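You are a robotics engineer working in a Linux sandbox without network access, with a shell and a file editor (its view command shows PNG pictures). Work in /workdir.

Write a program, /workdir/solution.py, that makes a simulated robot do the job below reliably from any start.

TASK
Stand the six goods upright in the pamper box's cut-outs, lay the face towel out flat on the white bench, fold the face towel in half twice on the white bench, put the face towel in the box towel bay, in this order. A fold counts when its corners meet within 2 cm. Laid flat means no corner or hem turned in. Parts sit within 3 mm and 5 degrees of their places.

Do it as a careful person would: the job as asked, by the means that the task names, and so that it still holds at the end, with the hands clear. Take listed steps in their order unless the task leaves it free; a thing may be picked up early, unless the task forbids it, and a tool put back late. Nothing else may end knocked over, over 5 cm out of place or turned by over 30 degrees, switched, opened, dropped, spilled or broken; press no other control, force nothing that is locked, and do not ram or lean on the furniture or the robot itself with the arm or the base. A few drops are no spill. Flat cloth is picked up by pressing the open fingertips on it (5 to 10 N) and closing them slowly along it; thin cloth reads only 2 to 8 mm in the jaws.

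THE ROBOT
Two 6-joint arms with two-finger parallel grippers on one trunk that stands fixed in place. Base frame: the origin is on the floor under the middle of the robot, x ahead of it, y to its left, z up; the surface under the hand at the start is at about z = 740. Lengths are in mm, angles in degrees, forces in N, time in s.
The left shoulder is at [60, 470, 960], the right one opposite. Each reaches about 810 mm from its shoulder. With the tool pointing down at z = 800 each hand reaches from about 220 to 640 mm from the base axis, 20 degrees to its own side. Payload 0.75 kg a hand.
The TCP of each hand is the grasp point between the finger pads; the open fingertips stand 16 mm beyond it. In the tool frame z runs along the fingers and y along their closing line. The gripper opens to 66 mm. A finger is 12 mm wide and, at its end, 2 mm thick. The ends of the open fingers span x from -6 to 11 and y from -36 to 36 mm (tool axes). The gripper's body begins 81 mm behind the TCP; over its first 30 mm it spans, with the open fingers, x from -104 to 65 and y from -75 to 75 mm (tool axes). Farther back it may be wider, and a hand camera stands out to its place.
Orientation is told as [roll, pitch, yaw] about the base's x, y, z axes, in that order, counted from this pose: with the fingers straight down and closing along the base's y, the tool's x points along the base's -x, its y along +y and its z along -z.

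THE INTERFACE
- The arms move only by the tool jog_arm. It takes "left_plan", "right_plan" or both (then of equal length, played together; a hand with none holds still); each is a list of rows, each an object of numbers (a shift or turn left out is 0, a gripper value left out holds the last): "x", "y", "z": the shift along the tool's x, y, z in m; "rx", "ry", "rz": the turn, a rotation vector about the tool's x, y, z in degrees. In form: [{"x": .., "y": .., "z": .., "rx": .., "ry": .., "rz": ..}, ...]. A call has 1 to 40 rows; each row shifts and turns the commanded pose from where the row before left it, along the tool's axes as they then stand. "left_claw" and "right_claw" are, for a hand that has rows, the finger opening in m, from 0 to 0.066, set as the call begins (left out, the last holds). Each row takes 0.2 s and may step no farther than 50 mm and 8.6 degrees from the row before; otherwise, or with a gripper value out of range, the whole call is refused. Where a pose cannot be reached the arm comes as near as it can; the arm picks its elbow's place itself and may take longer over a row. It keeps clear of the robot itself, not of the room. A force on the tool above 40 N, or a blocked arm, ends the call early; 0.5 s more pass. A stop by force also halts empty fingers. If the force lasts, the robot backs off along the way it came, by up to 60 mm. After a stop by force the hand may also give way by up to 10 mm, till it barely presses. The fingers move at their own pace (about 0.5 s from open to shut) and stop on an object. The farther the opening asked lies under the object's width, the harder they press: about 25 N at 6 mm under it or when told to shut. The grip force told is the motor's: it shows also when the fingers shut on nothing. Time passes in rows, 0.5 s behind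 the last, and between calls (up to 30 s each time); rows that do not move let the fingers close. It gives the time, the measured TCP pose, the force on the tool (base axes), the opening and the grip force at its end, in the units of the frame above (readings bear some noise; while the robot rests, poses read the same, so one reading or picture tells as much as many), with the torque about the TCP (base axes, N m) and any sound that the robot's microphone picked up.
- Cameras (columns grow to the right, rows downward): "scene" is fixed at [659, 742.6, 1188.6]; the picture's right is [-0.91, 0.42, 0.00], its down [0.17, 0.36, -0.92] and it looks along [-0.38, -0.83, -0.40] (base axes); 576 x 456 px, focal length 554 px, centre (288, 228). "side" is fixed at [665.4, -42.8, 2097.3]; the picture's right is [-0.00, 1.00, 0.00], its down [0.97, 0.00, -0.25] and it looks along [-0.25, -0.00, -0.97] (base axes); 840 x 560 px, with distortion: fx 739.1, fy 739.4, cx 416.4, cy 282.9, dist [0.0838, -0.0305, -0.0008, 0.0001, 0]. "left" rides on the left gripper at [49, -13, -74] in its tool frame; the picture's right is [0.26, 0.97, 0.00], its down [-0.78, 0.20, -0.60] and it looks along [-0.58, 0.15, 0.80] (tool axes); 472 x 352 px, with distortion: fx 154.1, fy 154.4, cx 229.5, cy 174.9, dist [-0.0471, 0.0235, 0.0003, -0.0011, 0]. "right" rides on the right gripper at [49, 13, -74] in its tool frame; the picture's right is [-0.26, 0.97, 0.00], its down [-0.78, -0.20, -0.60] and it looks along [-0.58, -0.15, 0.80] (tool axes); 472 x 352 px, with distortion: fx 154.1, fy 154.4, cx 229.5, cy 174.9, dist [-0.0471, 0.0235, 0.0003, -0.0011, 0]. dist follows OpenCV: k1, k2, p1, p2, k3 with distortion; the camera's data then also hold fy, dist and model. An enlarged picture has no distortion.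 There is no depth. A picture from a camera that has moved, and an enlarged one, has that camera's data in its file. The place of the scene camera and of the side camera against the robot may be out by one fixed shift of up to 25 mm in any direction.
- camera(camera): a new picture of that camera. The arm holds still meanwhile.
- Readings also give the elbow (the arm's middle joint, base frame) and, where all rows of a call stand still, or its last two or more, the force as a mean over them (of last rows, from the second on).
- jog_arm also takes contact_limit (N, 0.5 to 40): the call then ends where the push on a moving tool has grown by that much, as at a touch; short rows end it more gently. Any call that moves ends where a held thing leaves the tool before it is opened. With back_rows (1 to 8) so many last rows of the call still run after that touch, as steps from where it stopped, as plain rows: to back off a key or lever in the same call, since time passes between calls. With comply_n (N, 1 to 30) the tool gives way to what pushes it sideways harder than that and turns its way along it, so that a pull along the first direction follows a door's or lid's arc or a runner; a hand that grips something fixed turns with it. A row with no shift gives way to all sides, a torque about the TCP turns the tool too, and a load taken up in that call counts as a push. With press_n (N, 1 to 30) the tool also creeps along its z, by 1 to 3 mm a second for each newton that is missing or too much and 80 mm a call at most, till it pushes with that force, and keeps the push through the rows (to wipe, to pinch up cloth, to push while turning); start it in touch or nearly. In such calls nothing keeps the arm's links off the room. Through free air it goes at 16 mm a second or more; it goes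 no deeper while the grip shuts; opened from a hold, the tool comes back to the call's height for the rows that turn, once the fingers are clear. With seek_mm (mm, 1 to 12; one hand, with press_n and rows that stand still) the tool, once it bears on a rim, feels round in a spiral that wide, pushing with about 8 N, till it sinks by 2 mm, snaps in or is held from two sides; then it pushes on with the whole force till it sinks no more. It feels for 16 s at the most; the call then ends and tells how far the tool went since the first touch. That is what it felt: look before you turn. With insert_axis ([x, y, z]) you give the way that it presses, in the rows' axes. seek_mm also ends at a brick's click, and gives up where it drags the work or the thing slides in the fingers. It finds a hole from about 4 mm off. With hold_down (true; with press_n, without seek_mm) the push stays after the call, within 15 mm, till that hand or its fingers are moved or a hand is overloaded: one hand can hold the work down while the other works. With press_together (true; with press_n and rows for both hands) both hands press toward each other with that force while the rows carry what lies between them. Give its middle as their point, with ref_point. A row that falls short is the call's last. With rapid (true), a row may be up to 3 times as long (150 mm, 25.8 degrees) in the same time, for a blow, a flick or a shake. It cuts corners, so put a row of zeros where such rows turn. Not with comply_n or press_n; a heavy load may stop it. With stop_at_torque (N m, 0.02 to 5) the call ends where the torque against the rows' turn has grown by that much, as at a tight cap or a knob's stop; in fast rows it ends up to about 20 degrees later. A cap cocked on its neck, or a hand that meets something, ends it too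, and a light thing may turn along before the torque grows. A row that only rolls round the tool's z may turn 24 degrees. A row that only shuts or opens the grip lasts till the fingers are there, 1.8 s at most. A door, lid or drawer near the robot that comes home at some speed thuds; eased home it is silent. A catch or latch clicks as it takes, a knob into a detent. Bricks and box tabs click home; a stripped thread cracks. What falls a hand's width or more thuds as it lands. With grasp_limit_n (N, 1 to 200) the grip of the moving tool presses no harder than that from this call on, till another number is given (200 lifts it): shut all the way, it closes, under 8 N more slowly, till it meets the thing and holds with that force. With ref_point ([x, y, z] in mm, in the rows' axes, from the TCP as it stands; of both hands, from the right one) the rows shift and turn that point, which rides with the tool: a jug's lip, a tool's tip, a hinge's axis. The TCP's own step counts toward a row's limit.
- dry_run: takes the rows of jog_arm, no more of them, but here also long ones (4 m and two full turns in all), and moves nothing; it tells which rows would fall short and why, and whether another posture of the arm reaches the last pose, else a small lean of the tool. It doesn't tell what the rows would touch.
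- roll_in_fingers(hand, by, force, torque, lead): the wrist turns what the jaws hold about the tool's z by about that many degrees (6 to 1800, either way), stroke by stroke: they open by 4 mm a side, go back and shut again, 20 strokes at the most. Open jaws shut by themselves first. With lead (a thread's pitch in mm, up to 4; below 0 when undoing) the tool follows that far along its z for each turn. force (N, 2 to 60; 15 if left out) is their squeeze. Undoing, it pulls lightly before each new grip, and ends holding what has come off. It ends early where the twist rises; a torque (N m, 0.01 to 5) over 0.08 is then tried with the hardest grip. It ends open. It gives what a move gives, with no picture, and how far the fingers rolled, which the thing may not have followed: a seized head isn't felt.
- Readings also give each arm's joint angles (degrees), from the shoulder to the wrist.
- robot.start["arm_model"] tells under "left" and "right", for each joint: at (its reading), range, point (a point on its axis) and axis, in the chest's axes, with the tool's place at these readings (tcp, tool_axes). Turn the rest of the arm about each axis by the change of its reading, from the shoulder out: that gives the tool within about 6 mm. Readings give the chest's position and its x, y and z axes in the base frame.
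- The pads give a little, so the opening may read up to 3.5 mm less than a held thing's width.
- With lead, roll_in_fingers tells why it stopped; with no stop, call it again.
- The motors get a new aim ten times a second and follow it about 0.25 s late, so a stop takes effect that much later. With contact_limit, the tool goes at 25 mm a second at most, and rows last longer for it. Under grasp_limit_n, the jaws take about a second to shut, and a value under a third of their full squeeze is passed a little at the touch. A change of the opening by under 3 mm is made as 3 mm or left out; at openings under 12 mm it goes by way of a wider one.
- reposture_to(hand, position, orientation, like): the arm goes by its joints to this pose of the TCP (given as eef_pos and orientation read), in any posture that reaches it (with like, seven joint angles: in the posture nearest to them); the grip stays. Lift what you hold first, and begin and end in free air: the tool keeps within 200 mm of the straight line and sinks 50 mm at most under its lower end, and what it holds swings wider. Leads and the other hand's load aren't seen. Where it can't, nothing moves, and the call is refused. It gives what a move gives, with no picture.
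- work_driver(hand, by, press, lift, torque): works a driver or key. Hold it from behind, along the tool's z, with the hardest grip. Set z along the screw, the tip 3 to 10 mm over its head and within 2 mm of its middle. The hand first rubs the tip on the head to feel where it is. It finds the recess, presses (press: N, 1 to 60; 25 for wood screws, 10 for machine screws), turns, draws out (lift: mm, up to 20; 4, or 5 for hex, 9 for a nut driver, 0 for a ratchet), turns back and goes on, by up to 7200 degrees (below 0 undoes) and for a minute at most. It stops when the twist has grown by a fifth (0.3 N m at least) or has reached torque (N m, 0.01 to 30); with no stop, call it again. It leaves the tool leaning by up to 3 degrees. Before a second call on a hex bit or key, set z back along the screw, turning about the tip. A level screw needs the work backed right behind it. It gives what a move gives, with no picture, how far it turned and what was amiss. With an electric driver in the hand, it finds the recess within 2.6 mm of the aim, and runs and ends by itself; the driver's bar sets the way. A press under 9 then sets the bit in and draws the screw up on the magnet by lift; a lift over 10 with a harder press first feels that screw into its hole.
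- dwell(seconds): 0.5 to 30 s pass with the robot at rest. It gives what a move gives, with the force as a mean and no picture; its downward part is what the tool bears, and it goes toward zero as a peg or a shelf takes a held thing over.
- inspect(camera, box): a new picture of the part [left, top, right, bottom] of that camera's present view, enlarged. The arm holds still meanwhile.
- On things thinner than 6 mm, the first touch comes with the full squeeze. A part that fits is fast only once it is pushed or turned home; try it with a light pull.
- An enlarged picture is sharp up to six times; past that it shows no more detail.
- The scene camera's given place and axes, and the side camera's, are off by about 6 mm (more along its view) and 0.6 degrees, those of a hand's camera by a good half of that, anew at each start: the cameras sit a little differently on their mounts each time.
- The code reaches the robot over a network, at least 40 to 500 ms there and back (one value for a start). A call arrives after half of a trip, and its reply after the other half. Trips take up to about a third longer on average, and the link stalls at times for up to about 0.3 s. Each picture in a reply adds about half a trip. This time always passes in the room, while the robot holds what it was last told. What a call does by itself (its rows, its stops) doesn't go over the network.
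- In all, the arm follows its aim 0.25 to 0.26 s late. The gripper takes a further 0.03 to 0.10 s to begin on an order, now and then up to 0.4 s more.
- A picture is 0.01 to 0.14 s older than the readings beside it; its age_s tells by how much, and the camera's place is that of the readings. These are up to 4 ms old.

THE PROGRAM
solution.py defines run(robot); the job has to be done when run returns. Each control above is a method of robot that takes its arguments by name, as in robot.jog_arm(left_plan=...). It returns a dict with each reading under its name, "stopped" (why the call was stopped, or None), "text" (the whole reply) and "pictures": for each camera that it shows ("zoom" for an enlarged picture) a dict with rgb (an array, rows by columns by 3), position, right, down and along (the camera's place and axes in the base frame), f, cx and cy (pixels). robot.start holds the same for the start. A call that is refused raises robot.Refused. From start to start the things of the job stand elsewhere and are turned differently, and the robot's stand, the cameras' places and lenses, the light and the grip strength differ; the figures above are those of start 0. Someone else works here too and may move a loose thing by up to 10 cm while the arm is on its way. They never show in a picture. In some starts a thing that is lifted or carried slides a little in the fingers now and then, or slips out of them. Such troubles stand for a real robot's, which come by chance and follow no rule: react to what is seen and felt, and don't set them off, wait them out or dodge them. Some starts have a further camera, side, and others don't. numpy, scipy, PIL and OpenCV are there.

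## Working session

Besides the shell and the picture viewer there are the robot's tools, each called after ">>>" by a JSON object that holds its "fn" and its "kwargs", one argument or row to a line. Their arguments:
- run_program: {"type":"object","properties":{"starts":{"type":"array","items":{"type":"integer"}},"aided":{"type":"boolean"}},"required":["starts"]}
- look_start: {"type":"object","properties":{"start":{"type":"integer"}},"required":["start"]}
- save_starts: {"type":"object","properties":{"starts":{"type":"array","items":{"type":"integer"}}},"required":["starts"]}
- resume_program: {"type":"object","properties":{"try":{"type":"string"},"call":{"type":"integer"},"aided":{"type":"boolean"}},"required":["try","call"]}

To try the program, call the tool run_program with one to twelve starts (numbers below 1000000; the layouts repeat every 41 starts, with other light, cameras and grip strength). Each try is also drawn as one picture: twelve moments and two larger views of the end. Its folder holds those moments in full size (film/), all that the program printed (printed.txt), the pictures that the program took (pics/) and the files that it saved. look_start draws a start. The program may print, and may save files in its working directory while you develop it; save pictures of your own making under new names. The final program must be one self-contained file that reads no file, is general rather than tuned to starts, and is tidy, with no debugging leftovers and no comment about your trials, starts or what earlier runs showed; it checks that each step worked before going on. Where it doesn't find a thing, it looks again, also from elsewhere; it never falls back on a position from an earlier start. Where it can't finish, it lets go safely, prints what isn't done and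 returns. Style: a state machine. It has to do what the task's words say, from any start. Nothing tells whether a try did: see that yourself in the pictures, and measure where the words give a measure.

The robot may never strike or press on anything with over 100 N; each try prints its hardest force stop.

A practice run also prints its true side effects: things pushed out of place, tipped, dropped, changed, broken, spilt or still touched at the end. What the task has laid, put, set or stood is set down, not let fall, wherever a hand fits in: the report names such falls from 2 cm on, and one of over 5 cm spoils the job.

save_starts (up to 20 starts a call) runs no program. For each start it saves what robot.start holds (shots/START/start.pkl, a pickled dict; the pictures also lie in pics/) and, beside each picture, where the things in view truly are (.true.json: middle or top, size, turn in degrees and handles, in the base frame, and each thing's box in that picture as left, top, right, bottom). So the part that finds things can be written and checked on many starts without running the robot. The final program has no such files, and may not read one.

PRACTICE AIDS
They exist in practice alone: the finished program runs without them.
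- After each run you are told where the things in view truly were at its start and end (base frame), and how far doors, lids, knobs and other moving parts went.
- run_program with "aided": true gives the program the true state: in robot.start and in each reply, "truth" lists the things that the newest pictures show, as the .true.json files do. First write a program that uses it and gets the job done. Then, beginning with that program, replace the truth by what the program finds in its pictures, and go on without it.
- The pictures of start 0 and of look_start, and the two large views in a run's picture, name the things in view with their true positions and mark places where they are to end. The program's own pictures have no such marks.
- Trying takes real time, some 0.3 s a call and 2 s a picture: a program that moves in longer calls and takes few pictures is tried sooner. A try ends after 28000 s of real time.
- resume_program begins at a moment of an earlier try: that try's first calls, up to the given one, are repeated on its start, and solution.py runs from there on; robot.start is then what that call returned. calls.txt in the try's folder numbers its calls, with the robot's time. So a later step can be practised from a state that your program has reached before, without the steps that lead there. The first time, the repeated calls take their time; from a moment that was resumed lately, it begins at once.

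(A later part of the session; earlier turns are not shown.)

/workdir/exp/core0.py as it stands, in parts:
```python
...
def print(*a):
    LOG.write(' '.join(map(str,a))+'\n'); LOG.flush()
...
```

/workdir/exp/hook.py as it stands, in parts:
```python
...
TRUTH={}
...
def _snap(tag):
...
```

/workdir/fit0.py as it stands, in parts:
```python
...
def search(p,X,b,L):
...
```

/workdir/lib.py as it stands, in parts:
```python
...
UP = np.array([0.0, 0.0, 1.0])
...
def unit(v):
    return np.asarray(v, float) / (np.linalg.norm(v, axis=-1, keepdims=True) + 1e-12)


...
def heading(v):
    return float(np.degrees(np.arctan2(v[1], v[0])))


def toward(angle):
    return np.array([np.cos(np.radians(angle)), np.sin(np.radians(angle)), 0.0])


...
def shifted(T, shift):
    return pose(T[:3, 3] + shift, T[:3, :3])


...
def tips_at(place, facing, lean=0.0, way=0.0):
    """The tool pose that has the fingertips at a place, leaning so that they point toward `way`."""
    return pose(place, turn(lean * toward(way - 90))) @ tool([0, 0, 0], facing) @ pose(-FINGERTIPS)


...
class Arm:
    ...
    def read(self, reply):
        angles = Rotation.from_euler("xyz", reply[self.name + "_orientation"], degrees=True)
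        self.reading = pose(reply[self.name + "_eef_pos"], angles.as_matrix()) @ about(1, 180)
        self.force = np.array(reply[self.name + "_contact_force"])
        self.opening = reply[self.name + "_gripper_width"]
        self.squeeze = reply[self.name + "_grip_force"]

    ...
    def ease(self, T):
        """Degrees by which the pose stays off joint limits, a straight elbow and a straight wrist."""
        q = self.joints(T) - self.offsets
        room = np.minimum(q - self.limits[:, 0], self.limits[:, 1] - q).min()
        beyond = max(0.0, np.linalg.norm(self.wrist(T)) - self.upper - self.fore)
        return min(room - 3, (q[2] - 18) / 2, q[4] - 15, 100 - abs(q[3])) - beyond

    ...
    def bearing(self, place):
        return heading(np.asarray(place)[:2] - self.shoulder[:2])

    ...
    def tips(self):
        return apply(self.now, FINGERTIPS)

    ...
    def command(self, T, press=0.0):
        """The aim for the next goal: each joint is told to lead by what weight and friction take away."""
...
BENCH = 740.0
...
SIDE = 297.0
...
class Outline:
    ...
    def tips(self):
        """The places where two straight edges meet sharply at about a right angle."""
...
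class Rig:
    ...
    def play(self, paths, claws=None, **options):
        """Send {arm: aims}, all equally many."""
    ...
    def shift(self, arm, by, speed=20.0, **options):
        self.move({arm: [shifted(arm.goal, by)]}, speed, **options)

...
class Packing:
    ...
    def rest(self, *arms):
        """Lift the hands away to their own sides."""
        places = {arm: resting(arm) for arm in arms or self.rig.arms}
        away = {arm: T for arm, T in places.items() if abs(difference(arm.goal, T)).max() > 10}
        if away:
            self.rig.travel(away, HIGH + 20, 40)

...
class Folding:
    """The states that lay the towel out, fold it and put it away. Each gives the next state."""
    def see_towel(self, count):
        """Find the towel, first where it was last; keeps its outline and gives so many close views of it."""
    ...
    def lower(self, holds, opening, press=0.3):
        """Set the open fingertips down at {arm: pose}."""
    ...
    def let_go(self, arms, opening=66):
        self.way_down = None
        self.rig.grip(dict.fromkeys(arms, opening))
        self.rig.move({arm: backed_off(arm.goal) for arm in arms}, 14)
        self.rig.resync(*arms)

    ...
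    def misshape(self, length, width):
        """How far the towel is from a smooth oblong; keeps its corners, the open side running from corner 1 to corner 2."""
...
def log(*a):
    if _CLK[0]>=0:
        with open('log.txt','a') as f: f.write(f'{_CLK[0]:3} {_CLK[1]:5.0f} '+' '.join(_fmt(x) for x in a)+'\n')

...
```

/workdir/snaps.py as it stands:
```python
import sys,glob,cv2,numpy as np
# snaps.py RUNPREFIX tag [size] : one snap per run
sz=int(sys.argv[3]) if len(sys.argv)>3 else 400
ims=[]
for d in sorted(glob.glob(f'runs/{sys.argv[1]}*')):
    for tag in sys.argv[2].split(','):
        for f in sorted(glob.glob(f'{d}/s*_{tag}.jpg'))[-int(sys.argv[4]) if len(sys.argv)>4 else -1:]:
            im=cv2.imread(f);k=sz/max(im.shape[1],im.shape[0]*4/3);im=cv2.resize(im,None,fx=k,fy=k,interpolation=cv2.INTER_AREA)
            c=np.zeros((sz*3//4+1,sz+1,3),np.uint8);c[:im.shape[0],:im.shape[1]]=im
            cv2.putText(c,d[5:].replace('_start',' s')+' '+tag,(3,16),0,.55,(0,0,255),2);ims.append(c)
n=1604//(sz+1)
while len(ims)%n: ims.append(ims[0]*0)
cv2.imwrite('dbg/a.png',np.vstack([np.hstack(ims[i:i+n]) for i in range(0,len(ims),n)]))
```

>>> {"fn": "run_program", "kwargs": {
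  "starts": [39,40,13,30,0,24,33,29,18,34,28,21],
  "aided": true
}}

```text
start 39: the program ran to its end; ended at 1000 s after 437 calls; force stops 0; side effects: none; picture: runs/087_start39/film.png
truly, at the start (base frame, mm): pamper box middle [554.0, -98.0, 760.0], turned 83.0 degrees; lip balm middle [618.0, -311.0, 773.0], turned -136.0 degrees; guest soap middle [483.0, -365.0, 764.0], turned 110.0 degrees; salts tube middle [361.0, -360.0, 784.0], turned -119.0 degrees; butter tin middle [264.0, -201.0, 761.0], turned 85.0 degrees; bath oil bottle middle [569.0, -252.0, 781.0], turned 165.0 degrees; beeswax candle middle [351.0, -463.0, 764.0], turned -180.0 degrees; face towel middle [384.0, 252.0, 761.0], its own corners [[446.0, 299.0, 758.0], [410.0, 221.0, 742.0], [459.0, 223.0, 745.0], [260.0, 324.0, 743.0]], 23% lying open; white bench top [540.0, 10.0, 740.0], turned -90.0 degrees; box towel bay top [618.0, -105.0, 744.0], turned 83.0 degrees
truly, at the end (base frame, mm): pamper box middle [389.0, -407.0, 760.0], turned 82.0 degrees; lip balm middle [315.0, -464.0, 787.0], turned -116.0 degrees; guest soap middle [324.0, -400.0, 778.0], turned -98.0 degrees; salts tube middle [333.0, -334.0, 798.0], turned -11.0 degrees; butter tin middle [255.0, -450.0, 775.0], turned 115.0 degrees; bath oil bottle middle [263.0, -388.0, 795.0], turned -100.0 degrees; beeswax candle middle [271.0, -329.0, 778.0], turned 82.0 degrees; face towel middle [363.0, -20.0, 752.0], its own corners [[400.0, -149.0, 748.0], [423.0, 107.0, 743.0], [347.0, 138.0, 747.0], [444.0, -47.0, 752.0]], 41% lying open; white bench top [540.0, 10.0, 740.0], turned -90.0 degrees; box towel bay top [453.0, -416.0, 744.0], turned 82.0 degrees

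start 40: the program ran to its end; ended at 990 s after 439 calls; force stops 0; side effects: none; picture: runs/087_start40/film.png
truly, at the start (base frame, mm): pamper box middle [614.0, -152.0, 760.0], turned -106.0 degrees; lip balm middle [589.0, -428.0, 773.0], turned 171.0 degrees; guest soap middle [368.0, -472.0, 764.0], turned 68.0 degrees; salts tube middle [693.0, -332.0, 784.0], turned 92.0 degrees; butter tin middle [352.0, -215.0, 761.0], turned 108.0 degrees; bath oil bottle middle [437.0, -372.0, 781.0], turned -107.0 degrees; beeswax candle middle [587.0, -349.0, 764.0], turned 172.0 degrees; face towel middle [464.0, 266.0, 763.0], its own corners [[539.0, 334.0, 771.0], [483.0, 227.0, 743.0], [541.0, 251.0, 743.0], [375.0, 354.0, 743.0]], 24% lying open; white bench top [640.0, 10.0, 740.0], turned -90.0 degrees; box towel bay top [551.0, -134.0, 744.0], turned -106.0 degrees
truly, at the end (base frame, mm): pamper box middle [507.0, -407.0, 760.0], turned -105.0 degrees; lip balm middle [587.0, -360.0, 787.0], turned -136.0 degrees; guest soap middle [570.0, -421.0, 778.0], turned 75.0 degrees; salts tube middle [554.0, -487.0, 798.0], turned 175.0 degrees; butter tin middle [646.0, -380.0, 775.0], turned 34.0 degrees; bath oil bottle middle [630.0, -439.0, 795.0], turned -15.0 degrees; beeswax candle middle [615.0, -498.0, 778.0], turned -164.0 degrees; face towel middle [440.0, -14.0, 748.0], its own corners [[430.0, 4.0, 743.0], [390.0, 182.0, 747.0], [449.0, -24.0, 747.0], [481.0, -216.0, 746.0]], 64% lying open; white bench top [640.0, 10.0, 740.0], turned -90.0 degrees; box towel bay top [444.0, -391.0, 744.0], turned -105.0 degrees

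start 13: the program ran to its end; ended at 1036 s after 450 calls; force stops 0; side effects: none; picture: runs/087_start13/film.png
truly, at the start (base frame, mm): pamper box middle [531.0, 68.0, 760.0], turned 85.0 degrees; lip balm middle [506.0, -162.0, 773.0], turned 18.0 degrees; guest soap middle [274.0, -308.0, 764.0], turned -120.0 degrees; salts tube middle [539.0, -88.0, 784.0], turned 143.0 degrees; butter tin middle [316.0, -111.0, 761.0], turned -117.0 degrees; bath oil bottle middle [363.0, -351.0, 781.0], turned 132.0 degrees; beeswax candle middle [416.0, -214.0, 764.0], turned -9.0 degrees; face towel middle [411.0, 322.0, 761.0], its own corners [[479.0, 340.0, 766.0], [436.0, 266.0, 743.0], [495.0, 301.0, 743.0], [310.0, 424.0, 743.0]], 26% lying open; white bench top [540.0, 110.0, 740.0], turned -90.0 degrees; box towel bay top [596.0, 62.0, 744.0], turned 85.0 degrees
truly, at the end (base frame, mm): pamper box middle [380.0, -411.0, 760.0], turned 83.0 degrees; lip balm middle [307.0, -470.0, 787.0], turned 51.0 degrees; guest soap middle [315.0, -405.0, 778.0], turned -97.0 degrees; salts tube middle [323.0, -339.0, 798.0], turned -171.0 degrees; butter tin middle [246.0, -456.0, 775.0], turned -129.0 degrees; bath oil bottle middle [254.0, -396.0, 795.0], turned 173.0 degrees; beeswax candle middle [261.0, -335.0, 778.0], turned -37.0 degrees; face towel middle [438.0, 47.0, 750.0], its own corners [[366.0, 156.0, 743.0], [372.0, -134.0, 762.0], [392.0, 132.0, 743.0], [466.0, 121.0, 743.0]], 41% lying open; white bench top [540.0, 110.0, 740.0], turned -90.0 degrees; box towel bay top [444.0, -419.0, 744.0], turned 83.0 degrees

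start 30: the program ran to its end; ended at 1041 s after 422 calls; force stops 0; side effects: none; picture: runs/087_start30/film.png
truly, at the start (base frame, mm): pamper box middle [431.0, -36.0, 760.0], turned -76.0 degrees; lip balm middle [579.0, -225.0, 773.0], turned -24.0 degrees; guest soap middle [405.0, -421.0, 764.0], turned -131.0 degrees; salts tube middle [233.0, -245.0, 784.0], turned -106.0 degrees; butter tin middle [253.0, -417.0, 761.0], turned 167.0 degrees; bath oil bottle middle [449.0, -277.0, 781.0], turned 141.0 degrees; beeswax candle middle [487.0, -368.0, 764.0], turned -77.0 degrees; face towel middle [452.0, 207.0, 761.0], its own corners [[522.0, 201.0, 766.0], [452.0, 169.0, 742.0], [483.0, 130.0, 746.0], [405.0, 337.0, 743.0]], 22% lying open; white bench top [540.0, 60.0, 740.0], turned -90.0 degrees; box towel bay top [368.0, -52.0, 744.0], turned -76.0 degrees
truly, at the end (base frame, mm): pamper box middle [460.0, -404.0, 760.0], turned -74.0 degrees; lip balm middle [505.0, -323.0, 787.0], turned 6.0 degrees; guest soap middle [523.0, -385.0, 778.0], turned -74.0 degrees; salts tube middle [540.0, -450.0, 798.0], turned -105.0 degrees; butter tin middle [566.0, -312.0, 775.0], turned 116.0 degrees; bath oil bottle middle [582.0, -371.0, 795.0], turned 105.0 degrees; beeswax candle middle [599.0, -428.0, 778.0], turned -74.0 degrees; face towel middle [422.0, 11.0, 751.0], its own corners [[429.0, 200.0, 746.0], [432.0, 25.0, 749.0], [354.0, -37.0, 768.0], [473.0, 83.0, 743.0]], 46% lying open; white bench top [540.0, 60.0, 740.0], turned -90.0 degrees; box towel bay top [398.0, -422.0, 744.0], turned -74.0 degrees

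start 0: the program ran to its end; ended at 928 s after 424 calls; force stops 0; side effects: none; picture: runs/087_start0/film.png
truly, at the start (base frame, mm): pamper box middle [485.0, -47.0, 760.0], turned -107.0 degrees; lip balm middle [310.0, -234.0, 773.0], turned -150.0 degrees; guest soap middle [629.0, -286.0, 764.0], turned -65.0 degrees; salts tube middle [389.0, -354.0, 784.0], turned 130.0 degrees; butter tin middle [278.0, -389.0, 761.0], turned 138.0 degrees; bath oil bottle middle [565.0, -235.0, 781.0], turned -40.0 degrees; beeswax candle middle [472.0, -354.0, 764.0], turned -112.0 degrees; face towel middle [387.0, 321.0, 762.0], its own corners [[456.0, 363.0, 767.0], [410.0, 280.0, 742.0], [455.0, 287.0, 743.0], [296.0, 423.0, 743.0]], 23% lying open; white bench top [540.0, 60.0, 740.0], turned -90.0 degrees; box towel bay top [423.0, -28.0, 744.0], turned -107.0 degrees
truly, at the end (base frame, mm): pamper box middle [499.0, -404.0, 760.0], turned -106.0 degrees; lip balm middle [579.0, -359.0, 787.0], turned -57.0 degrees; guest soap middle [561.0, -420.0, 778.0], turned 74.0 degrees; salts tube middle [544.0, -484.0, 798.0], turned 167.0 degrees; butter tin middle [638.0, -380.0, 775.0], turned 71.0 degrees; bath oil bottle middle [620.0, -439.0, 795.0], turned -15.0 degrees; beeswax candle middle [605.0, -497.0, 778.0], turned -105.0 degrees; face towel middle [394.0, 59.0, 755.0], its own corners [[390.0, -73.0, 746.0], [501.0, 26.0, 750.0], [355.0, 134.0, 775.0], [391.0, 28.0, 750.0]], 36% lying open; white bench top [540.0, 60.0, 740.0], turned -90.0 degrees; box towel bay top [436.0, -386.0, 744.0], turned -106.0 degrees

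start 24: the program ran to its end; ended at 1023 s after 435 calls; force stops 0; side effects: none; picture: runs/087_start24/film.png
truly, at the start (base frame, mm): pamper box middle [402.0, 0.0, 760.0], turned -93.0 degrees; lip balm middle [689.0, -335.0, 773.0], turned 136.0 degrees; guest soap middle [333.0, -383.0, 764.0], turned 141.0 degrees; salts tube middle [531.0, -277.0, 784.0], turned -136.0 degrees; butter tin middle [426.0, -271.0, 761.0], turned 11.0 degrees; bath oil bottle middle [247.0, -323.0, 781.0], turned 121.0 degrees; beeswax candle middle [585.0, -216.0, 764.0], turned -175.0 degrees; face towel middle [453.0, 229.0, 763.0], its own corners [[526.0, 258.0, 760.0], [472.0, 184.0, 743.0], [526.0, 206.0, 743.0], [354.0, 321.0, 743.0]], 23% lying open; white bench top [540.0, 60.0, 740.0], turned -90.0 degrees; box towel bay top [337.0, 4.0, 744.0], turned -93.0 degrees
truly, at the end (base frame, mm): pamper box middle [526.0, -401.0, 760.0], turned -89.0 degrees; lip balm middle [590.0, -334.0, 787.0], turned -152.0 degrees; guest soap middle [592.0, -398.0, 778.0], turned -89.0 degrees; salts tube middle [591.0, -465.0, 798.0], turned -97.0 degrees; butter tin middle [652.0, -339.0, 775.0], turned -39.0 degrees; bath oil bottle middle [653.0, -401.0, 795.0], turned 180.0 degrees; beeswax candle middle [653.0, -461.0, 778.0], turned -149.0 degrees; face towel middle [423.0, 56.0, 751.0], its own corners [[390.0, 93.0, 748.0], [397.0, -138.0, 743.0], [413.0, 66.0, 743.0], [522.0, 219.0, 743.0]], 53% lying open; white bench top [540.0, 60.0, 740.0], turned -90.0 degrees; box towel bay top [461.0, -402.0, 744.0], turned -89.0 degrees

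start 33: the program ran to its end; ended at 1291 s after 445 calls; force stops 0; side effects: none; picture: runs/087_start33/film.png
truly, at the start (base frame, mm): pamper box middle [414.0, -201.0, 760.0], turned 88.0 degrees; lip balm middle [346.0, -411.0, 773.0], turned -168.0 degrees; guest soap middle [271.0, -394.0, 764.0], turned -149.0 degrees; salts tube middle [395.0, -379.0, 784.0], turned 178.0 degrees; butter tin middle [713.0, -382.0, 761.0], turned 112.0 degrees; bath oil bottle middle [506.0, -496.0, 781.0], turned -51.0 degrees; beeswax candle middle [255.0, -496.0, 764.0], turned -158.0 degrees; face towel middle [417.0, 146.0, 765.0], its own corners [[491.0, 180.0, 764.0], [441.0, 106.0, 743.0], [488.0, 131.0, 743.0], [327.0, 227.0, 743.0]], 22% lying open; white bench top [540.0, -90.0, 740.0], turned -90.0 degrees; box towel bay top [479.0, -203.0, 744.0], turned 88.0 degrees
truly, at the end (base frame, mm): pamper box middle [369.0, -412.0, 760.0], turned 87.0 degrees; lip balm middle [301.0, -475.0, 787.0], turned -129.0 degrees; guest soap middle [303.0, -411.0, 778.0], turned -93.0 degrees; salts tube middle [307.0, -344.0, 798.0], turned -155.0 degrees; butter tin middle [240.0, -466.0, 775.0], turned -130.0 degrees; bath oil bottle middle [242.0, -404.0, 795.0], turned -3.0 degrees; beeswax candle middle [246.0, -344.0, 778.0], turned -93.0 degrees; face towel middle [407.0, 66.0, 747.0], its own corners [[400.0, 43.0, 743.0], [359.0, -136.0, 743.0], [390.0, 42.0, 743.0], [465.0, 269.0, 746.0]], 70% lying open; white bench top [540.0, -90.0, 740.0], turned -90.0 degrees; box towel bay top [434.0, -415.0, 744.0], turned 87.0 degrees

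start 29: the program ran to its end; ended at 1523 s after 667 calls; force stops 0; side effects: none; picture: runs/087_start29/film.png
truly, at the start (base frame, mm): pamper box middle [509.0, 79.0, 760.0], turned -87.0 degrees; lip balm middle [564.0, -248.0, 773.0], turned -118.0 degrees; guest soap middle [343.0, -285.0, 764.0], turned 83.0 degrees; salts tube middle [517.0, -253.0, 784.0], turned -6.0 degrees; butter tin middle [399.0, -145.0, 761.0], turned 128.0 degrees; bath oil bottle middle [289.0, -134.0, 781.0], turned -149.0 degrees; beeswax candle middle [530.0, -189.0, 764.0], turned 90.0 degrees; face towel middle [447.0, 375.0, 762.0], its own corners [[524.0, 411.0, 753.0], [471.0, 334.0, 743.0], [528.0, 343.0, 743.0], [336.0, 455.0, 743.0]], 25% lying open; white bench top [540.0, 110.0, 740.0], turned -90.0 degrees; box towel bay top [445.0, 75.0, 744.0], turned -87.0 degrees
truly, at the end (base frame, mm): pamper box middle [473.0, -407.0, 760.0], turned -85.0 degrees; lip balm middle [531.0, -335.0, 787.0], turned -68.0 degrees; guest soap middle [537.0, -399.0, 778.0], turned 95.0 degrees; salts tube middle [544.0, -465.0, 798.0], turned 6.0 degrees; butter tin middle [594.0, -334.0, 775.0], turned 73.0 degrees; bath oil bottle middle [600.0, -396.0, 795.0], turned 95.0 degrees; beeswax candle middle [605.0, -455.0, 778.0], turned 155.0 degrees; face towel middle [398.0, 19.0, 751.0], its own corners [[334.0, 186.0, 743.0], [533.0, -19.0, 743.0], [401.0, -145.0, 743.0], [444.0, 118.0, 758.0]], 46% lying open; white bench top [540.0, 110.0, 740.0], turned -90.0 degrees; box towel bay top [408.0, -413.0, 744.0], turned -85.0 degrees

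start 18: the program ran to its end; ended at 1036 s after 448 calls; force stops 0; side effects: none; picture: runs/087_start18/film.png
truly, at the start (base frame, mm): pamper box middle [506.0, 17.0, 760.0], turned -113.0 degrees; lip balm middle [420.0, -172.0, 773.0], turned 111.0 degrees; guest soap middle [256.0, -270.0, 764.0], turned 0.0 degrees; salts tube middle [646.0, -210.0, 784.0], turned -23.0 degrees; butter tin middle [512.0, -351.0, 761.0], turned -19.0 degrees; bath oil bottle middle [264.0, -63.0, 781.0], turned 12.0 degrees; beeswax candle middle [384.0, -259.0, 764.0], turned -17.0 degrees; face towel middle [434.0, 374.0, 763.0], its own corners [[502.0, 365.0, 760.0], [426.0, 333.0, 743.0], [487.0, 335.0, 743.0], [396.0, 513.0, 744.0]], 22% lying open; white bench top [540.0, 110.0, 740.0], turned -90.0 degrees; box towel bay top [446.0, 42.0, 744.0], turned -113.0 degrees
truly, at the end (base frame, mm): pamper box middle [498.0, -403.0, 760.0], turned -111.0 degrees; lip balm middle [583.0, -364.0, 787.0], turned 75.0 degrees; guest soap middle [560.0, -424.0, 778.0], turned 70.0 degrees; salts tube middle [536.0, -487.0, 798.0], turned 39.0 degrees; butter tin middle [639.0, -391.0, 775.0], turned -54.0 degrees; bath oil bottle middle [616.0, -448.0, 795.0], turned -21.0 degrees; beeswax candle middle [595.0, -505.0, 778.0], turned 10.0 degrees; face towel middle [398.0, 2.0, 751.0], its own corners [[371.0, -181.0, 787.0], [446.0, 84.0, 777.0], [518.0, 18.0, 759.0], [253.0, 71.0, 744.0]], 53% lying open; white bench top [540.0, 110.0, 740.0], turned -90.0 degrees; box towel bay top [438.0, -380.0, 744.0], turned -111.0 degrees

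start 34: the program ran to its end; ended at 1248 s after 445 calls; force stops 0; side effects: none; picture: runs/087_start34/film.png
truly, at the start (base frame, mm): pamper box middle [477.0, 4.0, 760.0], turned -93.0 degrees; lip balm middle [560.0, -298.0, 773.0], turned -56.0 degrees; guest soap middle [308.0, -333.0, 764.0], turned 173.0 degrees; salts tube middle [311.0, -423.0, 784.0], turned 51.0 degrees; butter tin middle [235.0, -242.0, 761.0], turned -33.0 degrees; bath oil bottle middle [598.0, -193.0, 781.0], turned 139.0 degrees; beeswax candle middle [346.0, -225.0, 764.0], turned 162.0 degrees; face towel middle [387.0, 320.0, 763.0], its own corners [[450.0, 361.0, 758.0], [406.0, 287.0, 742.0], [458.0, 287.0, 756.0], [270.0, 404.0, 743.0]], 23% lying open; white bench top [490.0, 60.0, 740.0], turned -90.0 degrees; box towel bay top [412.0, 7.0, 744.0], turned -93.0 degrees
truly, at the end (base frame, mm): pamper box middle [526.0, -404.0, 760.0], turned -91.0 degrees; lip balm middle [592.0, -340.0, 787.0], turned -11.0 degrees; guest soap middle [590.0, -404.0, 778.0], turned -91.0 degrees; salts tube middle [588.0, -471.0, 798.0], turned 73.0 degrees; butter tin middle [654.0, -346.0, 775.0], turned -131.0 degrees; bath oil bottle middle [652.0, -408.0, 795.0], turned 179.0 degrees; beeswax candle middle [651.0, -468.0, 778.0], turned 149.0 degrees; face towel middle [439.0, -8.0, 752.0], its own corners [[559.0, -176.0, 743.0], [466.0, 35.0, 743.0], [372.0, 192.0, 754.0], [396.0, 19.0, 743.0]], 43% lying open; white bench top [490.0, 60.0, 740.0], turned -90.0 degrees; box towel bay top [461.0, -402.0, 744.0], turned -91.0 degrees

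start 28: the program ran to its end; ended at 1096 s after 480 calls; force stops 0; side effects: none; picture: runs/087_start28/film.png
truly, at the start (base frame, mm): pamper box middle [392.0, -74.0, 760.0], turned -77.0 degrees; lip balm middle [445.0, -370.0, 773.0], turned -155.0 degrees; guest soap middle [252.0, -316.0, 764.0], turned -145.0 degrees; salts tube middle [354.0, -327.0, 784.0], turned -14.0 degrees; butter tin middle [701.0, -198.0, 761.0], turned 175.0 degrees; bath oil bottle middle [719.0, -327.0, 781.0], turned -22.0 degrees; beeswax candle middle [320.0, -402.0, 764.0], turned -104.0 degrees; face towel middle [442.0, 227.0, 761.0], its own corners [[507.0, 256.0, 756.0], [459.0, 193.0, 742.0], [511.0, 198.0, 743.0], [321.0, 310.0, 743.0]], 24% lying open; white bench top [540.0, 10.0, 740.0], turned -90.0 degrees; box towel bay top [328.0, -88.0, 744.0], turned -77.0 degrees
truly, at the end (base frame, mm): pamper box middle [448.0, -406.0, 760.0], turned -75.0 degrees; lip balm middle [493.0, -326.0, 787.0], turned -111.0 degrees; guest soap middle [510.0, -387.0, 778.0], turned -75.0 degrees; salts tube middle [527.0, -452.0, 798.0], turned 1.0 degrees; butter tin middle [554.0, -315.0, 775.0], turned -133.0 degrees; bath oil bottle middle [570.0, -374.0, 795.0], turned 106.0 degrees; beeswax candle middle [586.0, -432.0, 778.0], turned -74.0 degrees; face towel middle [414.0, 0.0, 755.0], its own corners [[482.0, 161.0, 752.0], [402.0, -23.0, 763.0], [345.0, -3.0, 767.0], [468.0, 57.0, 772.0]], 36% lying open; white bench top [540.0, 10.0, 740.0], turned -90.0 degrees; box towel bay top [385.0, -423.0, 744.0], turned -75.0 degrees

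start 21: the program ran to its end; ended at 1076 s after 402 calls; force stops 0; side effects: none; picture: runs/087_start21/film.png
truly, at the start (base frame, mm): pamper box middle [500.0, -5.0, 760.0], turned 100.0 degrees; lip balm middle [345.0, -205.0, 773.0], turned -42.0 degrees; guest soap middle [281.0, -222.0, 764.0], turned -27.0 degrees; salts tube middle [432.0, -273.0, 784.0], turned 164.0 degrees; butter tin middle [384.0, -390.0, 761.0], turned 107.0 degrees; bath oil bottle middle [589.0, -288.0, 781.0], turned 126.0 degrees; beeswax candle middle [492.0, -223.0, 764.0], turned -99.0 degrees; face towel middle [422.0, 358.0, 761.0], its own corners [[489.0, 374.0, 766.0], [431.0, 312.0, 742.0], [503.0, 314.0, 743.0], [337.0, 467.0, 743.0]], 25% lying open; white bench top [540.0, 110.0, 740.0], turned -90.0 degrees; box towel bay top [564.0, 7.0, 744.0], turned 100.0 degrees
truly, at the end (base frame, mm): pamper box middle [378.0, -410.0, 760.0], turned 98.0 degrees; lip balm middle [323.0, -485.0, 787.0], turned -42.0 degrees; guest soap middle [314.0, -422.0, 778.0], turned 98.0 degrees; salts tube middle [305.0, -354.0, 798.0], turned 135.0 degrees; butter tin middle [261.0, -489.0, 775.0], turned 137.0 degrees; bath oil bottle middle [252.0, -427.0, 795.0], turned -173.0 degrees; beeswax candle middle [244.0, -367.0, 778.0], turned -82.0 degrees; face towel middle [415.0, -15.0, 752.0], its own corners [[297.0, 44.0, 743.0], [478.0, 129.0, 743.0], [443.0, 102.0, 759.0], [342.0, -91.0, 759.0]], 42% lying open; white bench top [540.0, 110.0, 740.0], turned -90.0 degrees; box towel bay top [443.0, -401.0, 744.0], turned 98.0 degrees
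```

```bash
cd /workdir && cat > kite.py <<'E'
import sys,glob,re,numpy as np,ast
def corners(l):
    m=re.search(r'T (\[\[.*\]\])',l);return np.array(ast.literal_eval(m[1].replace(' ',',')),float)
rows=[]
for d in sorted(sum([glob.glob(f'runs/{a}*') for a in sys.argv[1:]],[])):
    L=open(d+'/log.txt').read().splitlines();last=None
    for l in L:
        w=l.split()
        if w[2]=='TROUBLE': print(d,l);last=None
        if w[2]=='single':
            p=np.array(list(map(float,re.search(r'\[([^\]]*)\]',l)[1].split())));D=np.linalg.norm(C[:,:2]-p[:2],axis=1)
            last=[w[3][0],w[4],D.argmin(),D.min(),w[0]]
        if w[2]=='pinched' and last: last.append(re.findall(r'\[(-?[\d.]+) ',l[:l.index('|')])[0])
        if w[2]=='tips' and '| T' in l:
            C=corners(l);tips=np.array([list(map(float,t.split())) for t in re.findall(r'\[([^\[\]]*)\]',l[:l.index('|')])]);op=float(re.search(r'open (\S+)',l)[1])
            if last:
                D=np.linalg.norm(tips[:,None,:2]-C[:,:2],axis=2);m=[max([0]+list(tips[D[:,k]<10,3])) for k in range(4)];m=np.roll(m,-last[2]);false=max([0]+list(tips[D.min(1)>=10,3]))
                ok=max(m[0],m[2])>.4 and max(m[1],m[3])>.4
                rows.append((last[3]<12,last[1],ok,op,f"{d[5:].replace('_start','s')}@{last[4]} {last[0]} jaw {last[5]} m {m.round(1)} z {np.roll(C[:,2]-740,-last[2])} false {false}"))
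                last=None
if len(rows)<40:
    for r in sorted(rows): print(*r)
for key in sorted(set(r[:2] for r in rows)):
    R=[r for r in rows if r[:2]==key];print(key,len(R),'ok',np.mean([r[2] for r in R]).round(2),'open',np.round(np.percentile([r[3] for r in R],[10,50,90]),2))
E
python3 - 087 < kite.py; python3 - 087_start3 laid 200 10 < snaps.py
```

```text
runs/087_start0 365   774 TROUBLE the fingers have no hold of the towel
runs/087_start13  74   117 TROUBLE the beeswax candle is not where it was
runs/087_start21 227   490 TROUBLE the fingers have no hold of the towel
runs/087_start28  69   130 TROUBLE the butter tin is not where it was
runs/087_start29 146   274 TROUBLE stopped in row 16 (right hand): the held thing left the tool; the commanded pose is now the measured one
runs/087_start29 310   533 TROUBLE stopped in row 5 (right hand): the held thing left the tool; the commanded pose is now the measured one
runs/087_start39  55   105 TROUBLE the butter tin is not where it was
runs/087_start39 255   491 TROUBLE the fingers have no hold of the towel
runs/087_start39 273   530 TROUBLE the fingers have no hold of the towel
runs/087_start39 317   642 TROUBLE the fingers have no hold of the towel
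(np.False_, '0') 10 ok 0.3 open [0.32 0.37 0.43]
(np.False_, '180') 21 ok 0.19 open [0.36 0.43 0.51]
(np.True_, '0') 47 ok 0.19 open [0.38 0.45 0.61]
(np.True_, '180') 37 ok 0.03 open [0.37 0.49 0.64]
```

View /workdir/dbg/a.png

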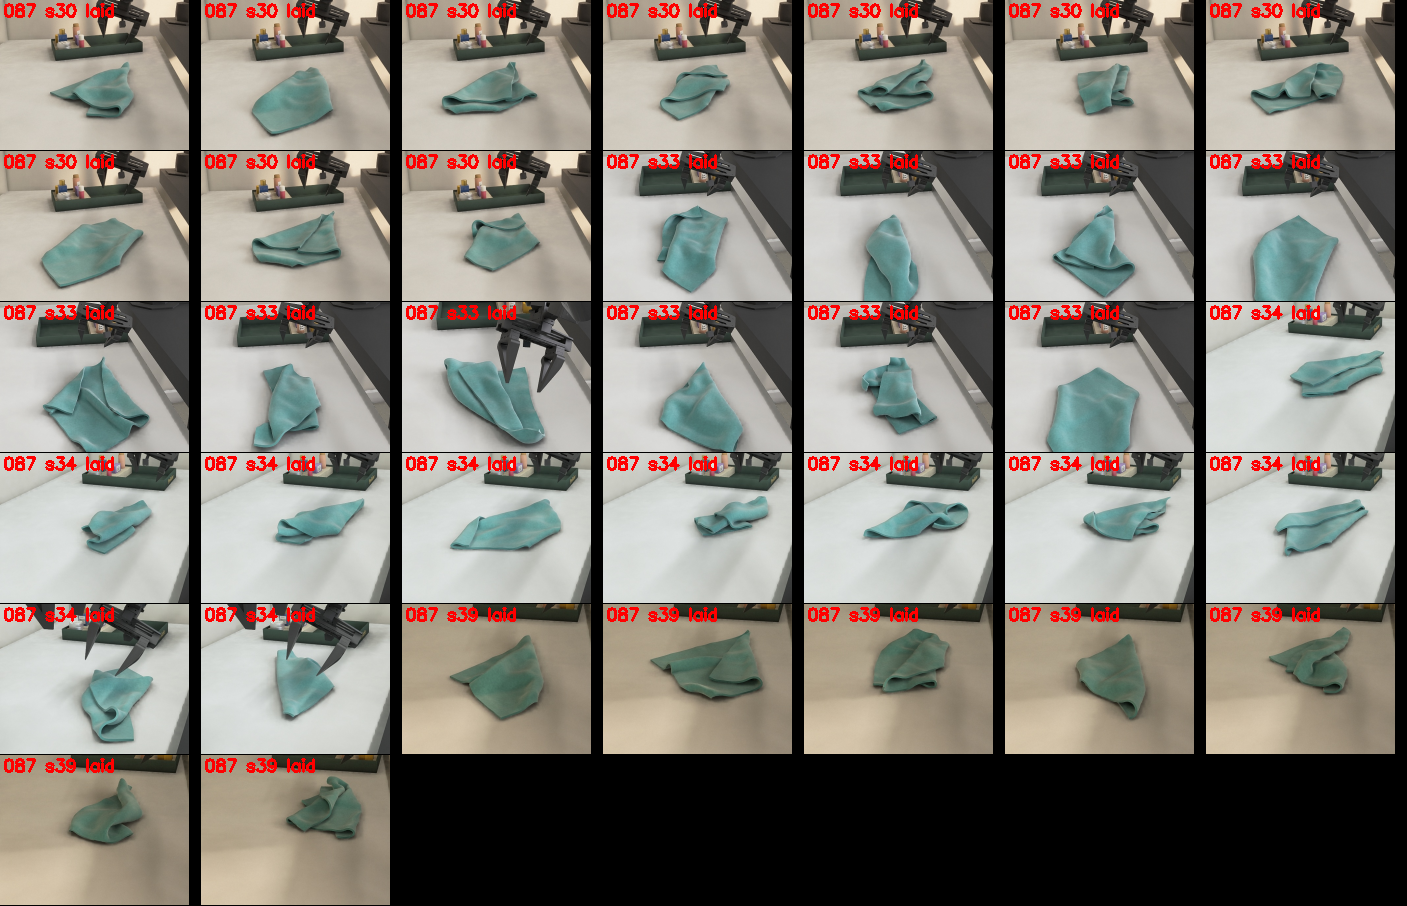

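```bash
cd /workdir && python3 - 087_start hang4 200 2 < snaps.py; grep -h 'hung' runs/087_start{0,13,18,21}/log.txt | cut -c1-150
```

```text
198   322 hung | T [[417 295 929] [493 335 789] [511 288 927] [462 274 1185]] open 0.15 top 1195.0
219   371 hung | T [[532 325 914] [472 308 1191] [532 319 951] [432 208 794]] open 0.15 top 1194.0
247   450 hung | T [[463 269 1202] [427 266 934] [469 284 1178] [498 325 993]] open 0.12 top 1202.0
212   346 hung | T [[426 285 924] [488 329 786] [515 272 924] [468 281 1203]] open 0.14 top 1203.0
233   395 hung | T [[401 296 927] [477 304 1193] [399 312 943] [539 239 798]] open 0.16 top 1193.0
260   470 hung | T [[457 223 940] [494 376 798] [465 228 925] [462 269 1190]] open 0.17 top 1193.0
208   344 hung | T [[453 232 907] [500 331 789] [538 305 945] [462 267 1187]] open 0.13 top 1190.0
235   416 hung | T [[422 323 935] [465 305 1190] [439 349 951] [487 219 804]] open 0.15 top 1198.0
263   497 hung | T [[422 298 925] [484 349 788] [514 247 929] [457 280 1208]] open 0.15 top 1208.0
185   359 hung | T [[426 281 924] [479 331 789] [509 270 926] [464 279 1204]] open 0.15 top 1204.0
208   433 hung | T [[444 330 939] [470 299 1202] [478 256 932] [451 215 796]] open 0.15 top 1202.0
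```

View /workdir/dbg/a.png

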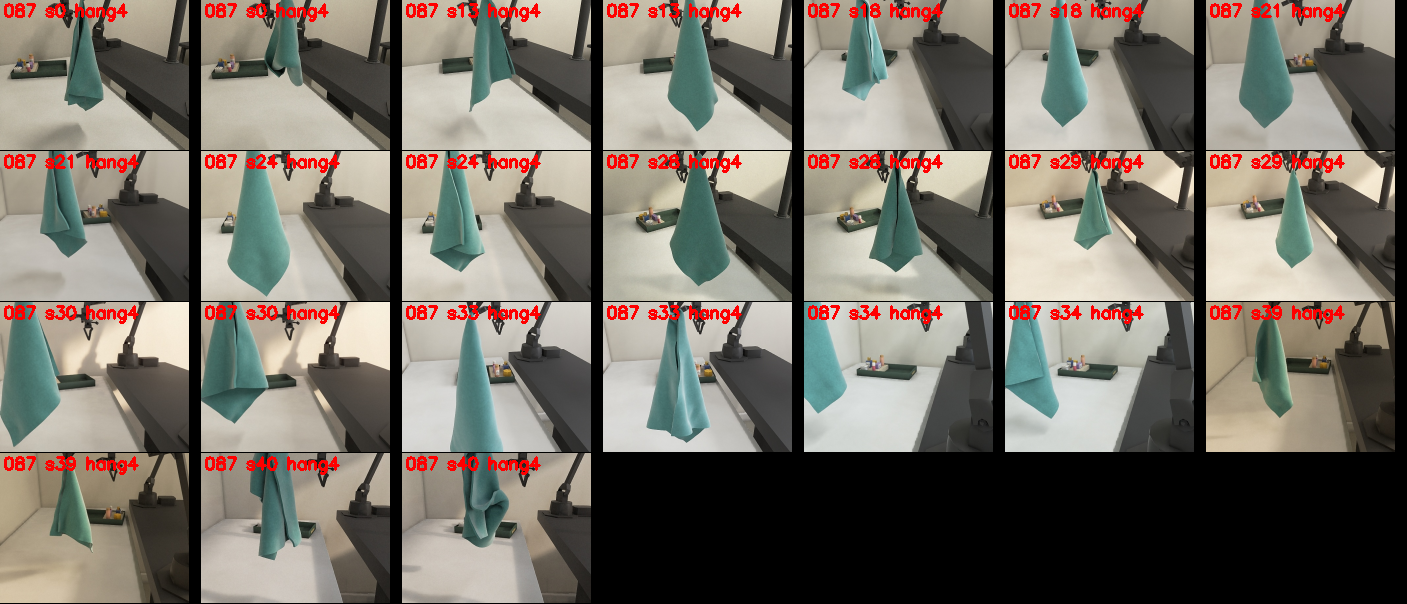

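```bash
cd /workdir && grep -h -B1 -A1 ' unfold [0-9]' runs/08[56]*/log.txt | grep -v '^--' | cut -c1-150; python3 - <<'E'
import re,glob,cv2,numpy as np
ims=[]
for d in sorted(glob.glob('runs/087*')):
    L=open(d+'/log.txt').read().splitlines();fs=sorted(glob.glob(d+'/s*_laid.jpg'));k=0
    for l in L:
        w=l.split()
        if w[2]=='single': t=w[4];m=w[-1]
        if w[2]=='pinched': j=re.findall(r'\[(-?[\d.]+) ',l[:l.index('|')])[0]
        if w[2]=='laid':
            if t=='180' and float(m)>.45:
                im=cv2.resize(cv2.imread(fs[k]),(200,150),interpolation=cv2.INTER_AREA);cv2.putText(im,f"{d[13:]} {j} {re.search(r'open (.*) top',l)[1]}",(3,16),0,.55,(0,0,255),2);ims.append(im)
            k+=1
while len(ims)%8: ims.append(ims[0]*0)
cv2.imwrite('dbg/a.png',np.vstack([np.hstack(ims[i:i+8]) for i in range(0,len(ims),8)]))
E
```

```text
522  1203 touch 8.59 [-2.7 -2.8 9.6] 
523  1206 unfold 7.70 | T [[476 -116 743] [476 -109 746] [382 -50 767] [478 -101 741]] open 0.23 top 786.0
528  1222 unfolded | T [[277 -14 765] [259 48 745] [419 -22 743] [534 -126 743]] open 0.46 top 778.0
417   996 touch 12.51 [-1.3 -1.1 5.7] 
418  1002 unfold 6.90 | T [[491 -111 749] [482 -109 754] [467 -118 769] [494 -122 746]] open 0.25 top 774.0
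423  1019 unfolded | T [[454 -80 745] [335 -14 815] [287 -12 744] [464 -59 743]] open 0.34 top 815.0
555  1180 touch 6.54 [-6.2 -7.9 8.4] 
556  1182 unfold 8.40 | T [[611 29 748] [354 -64 759] [341 -64 744] [608 24 743]] open 0.46 top 774.0
561  1197 unfolded | T [[465 -63 750] [360 -104 743] [395 -111 743] [448 -71 745]] open 0.26 top 792.0
459   860 touch 15.11 [0.2 0.2 8.5] 
460   862 unfold 14.20 | T [[509 -466 750] [508 -475 749] [500 -469 754] [495 -465 746]] open 0.25 top 775.0
466   883 unfolded | T [[352 15 788] [363 13 800] [350 2 804] [365 -8 783]] open 0.17 top 814.0
537  1051 touch 12.56 [-6.6 -1.1 16.0] 
538  1053 unfold 13.90 | T [[500 -468 754] [504 -477 748] [491 -480 748] [488 -464 747]] open 0.23 top 781.0
544  1072 unfolded | T [[293 35 756] [261 46 751] [242 34 743] [305 18 767]] open 0.27 top 782.0
409   790 touch 17.40 [-2.5 -0.6 11.8] 
410   792 unfold 16.60 | T [[493 -320 746] [495 -307 749] [516 -336 790] [497 -323 747]] open 0.23 top 790.0
416   810 unfolded | T [[348 -13 754] [343 9 767] [350 4 795] [352 -17 756]] open 0.18 top 795.0
492   984 touch 12.09 [-2.1 -1.2 18.2] 
493   986 unfold 12.70 | T [[330 -465 749] [332 -479 749] [326 -457 790] [337 -466 750]] open 0.24 top 790.0
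499  1006 unfolded | T [[320 -57 761] [333 -71 755] [303 -63 788] [496 -103 751]] open 0.31 top 793.0
434   833 touch 15.50 [-0.8 0.3 11.1] 
435   835 unfold 8.70 | T [[544 -494 748] [543 -495 752] [532 -498 753] [529 -498 745]] open 0.24 top 782.0
441   854 unfolded | T [[512 -66 748] [314 -5 776] [300 -15 789] [475 -82 743]] open 0.24 top 794.0
483   978 touch 15.64 [0.1 -0.7 12.8] 
484   981 unfold 10.80 | T [[413 -457 752] [418 -457 755] [399 -436 796] [407 -454 747]] open 0.24 top 796.0
490  1000 unfolded | T [[313 -69 755] [312 -73 760] [304 -69 772] [460 -123 743]] open 0.29 top 790.0
429   931 touch 15.76 [0.4 -0.7 15.7] 
430   933 unfold 10.40 | T [[332 -478 747] [325 -486 750] [325 -477 756] [330 -473 745]] open 0.24 top 778.0
436   954 unfolded | T [[342 -53 759] [333 -64 758] [311 -65 769] [454 -115 743]] open 0.28 top 793.0
502  1017 touch 15.04 [0.7 0.6 9.4] 
503  1020 unfold 16.00 | T [[344 -463 747] [340 -473 749] [335 -445 799] [340 -460 747]] open 0.23 top 799.0
509  1040 unfolded | T [[322 -62 772] [317 -68 779] [298 -55 802] [317 -54 768]] open 0.2 top 802.0
387   842 touch 15.07 [-2.7 -0.6 10.3] 
388   845 unfold 16.00 | T [[405 -456 746] [403 -468 751] [397 -439 798] [403 -453 747]] open 0.23 top 798.0
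394   865 unfolded | T [[331 -61 770] [328 -67 780] [313 -54 803] [326 -51 768]] open 0.19 top 803.0
```

View /workdir/dbg/a.png

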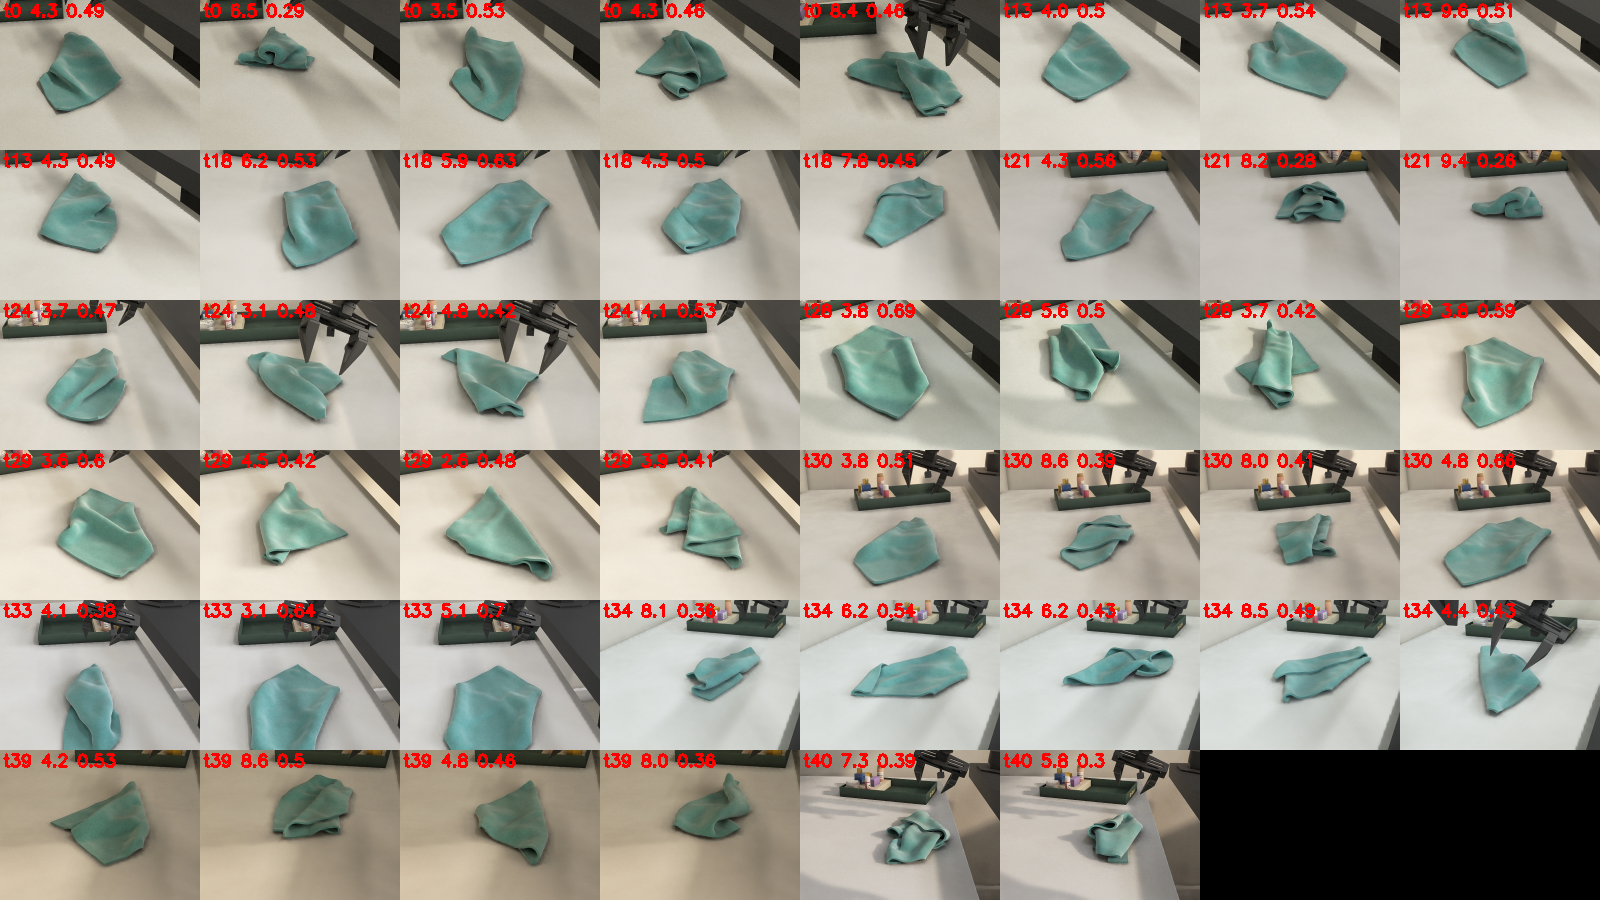

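```bash
cd /workdir && python3 - 86 86 < sum.py | cut -c1-200 | head -5; grep -n '== ' runs/086_start35/log.txt | sed -n '18,45p' | tr '\n' ';'; cat > exp/th.py <<'E'
def thin(self):
    rig=self.rig
    self.views=self.see_towel(2);log(self.misshape(SIDE,146))
    C=self.corners;n=0
    for opening,press,inside in TESTS:
        k=1+n%2;n+=1
        arm=rig.right if k==1 else rig.left
        inward=heading(unit(C[k-1]-C[k])+unit(C[(k+1)%4]-C[k]))
        spot=C[k]+inside*toward(inward)+UP*7
        Ts=[tips_at(spot,inward+t,lean,arm.bearing(spot)) for lean in (0,10,20) for t in (0,180)]
        T=[T for T in Ts if min(arm.ease(T),arm.ease(shifted(T,UP*60)))>1][0]
        self.rest(*[o for o in rig.arms if o is not arm])
        try:
            self.lower({arm:T},opening,press);z=arm.tips[2]-BENCH;f=arm.force[2]
            rig.play({arm:[arm.command(T,press)]*4},{arm:0});j=arm.opening
            rig.shift(arm,UP*45,10)
            t=np.array(TRUTH['towel']['own_corners']);near=t[np.argsort(np.linalg.norm(t[:,:2]-spot[:2],axis=1))[:2]]
            log('THIN',arm.name,opening,press,inside,'z',z,'f',f,'jaw',j,arm.opening,'corners',np.sort(near[:,2]-740))
            rig.shift(arm,-UP*38,10);self.let_go([arm],30)
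        except Trouble as e:
            log('THIN',arm.name,opening,press,inside,e);self.let_go([arm],30)
    log(_snap('fold1'))
Folding.thin=thin
E
cat > exp/p.py <<'E'
RUN,CALL,FROM,UNTIL='086_start35',0,'thin',None
TESTS=[(o,p,i) for i in (35,22) for o in (16,22,28,34) for p in (0.3,0.0)]
E
```

```text
086_start1 1692s c sv ++++++ P@160 i t i t S (0.97) i b i b i b i b F@308  [1.91 11.02] [-9.01 0.93] i h i h i h F@376 {17.7} i q i q ST@423 {13.0} ib U i t S !!487<stopped in row 15 (left hand): the 
086_start13 1710s c sv + sb +++++ P@165 i t i t S (0.43) i t i t i t i t S (0.8) i t S (0.98) i b F@385  [-1.16 9.98] [-4.06 3.94] i h i h i h F@453 {18.0} i q i q ST@500 {19.8} ib U i t i t S (0.45) 
086_start2 1460s c sv ++++++ P@161 i t i t S (0.98) i b i b F@259  [-1.86 11.03] [-4.95 4.07] i h i h i h F@325 {15.7} i q i q ST@373 {16.5} ib U i t i t S !!459<a pose is out of reach> i t i t S (0.9
086_start24 1323s c sv sb ++ !!94<stopped in row 5 (right hand): the held thing > sv +++++ P@206 i t i t S (0.59) i t i t S (0.56) i t i t S (0.94) i b i b i b F@448 !!459<an edge of the towel is not 
086_start3 1701s c sv + sb +++++ P@174 i t i t i t S (0.79) i t S (0.99) i b i b F@323  [-2.9 3.1] [-2.07 -1.93] i h i h i h F@387 {22.1} i q i q i q ST@455 {18.4} ib U i t S (0.27) i t S (0.26) i t S
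117:156   254 == choose ;118:156   254 == shift_box ;124:165   269 == choose ;125:165   269 == pick ;131:171   282 == insert ;142:183   300 == choose ;154:186   303 == park_box ;161:198   324 == inspect_towel ;164:210   355 == choose_tips ;170:222   383 == inspect_towel ;173:233   408 == choose_tips ;176:233   408 == spread ;186:250   453 == inspect_towel ;190:261   485 == bring_flat ;194:274   503 == inspect_towel ;198:285   536 == bring_flat ;199:285   536 == fold ;214:303   568 == inspect_towel ;218:311   592 == bring_half ;222:325   618 == inspect_towel ;226:332   640 == bring_half ;230:344   658 == inspect_towel ;234:351   678 == bring_half ;235:351   678 == fold ;253:372   710 == inspect_towel ;257:380   734 == bring_quarter ;261:391   751 == inspect_towel ;265:398   773 == bring_quarter ;
```

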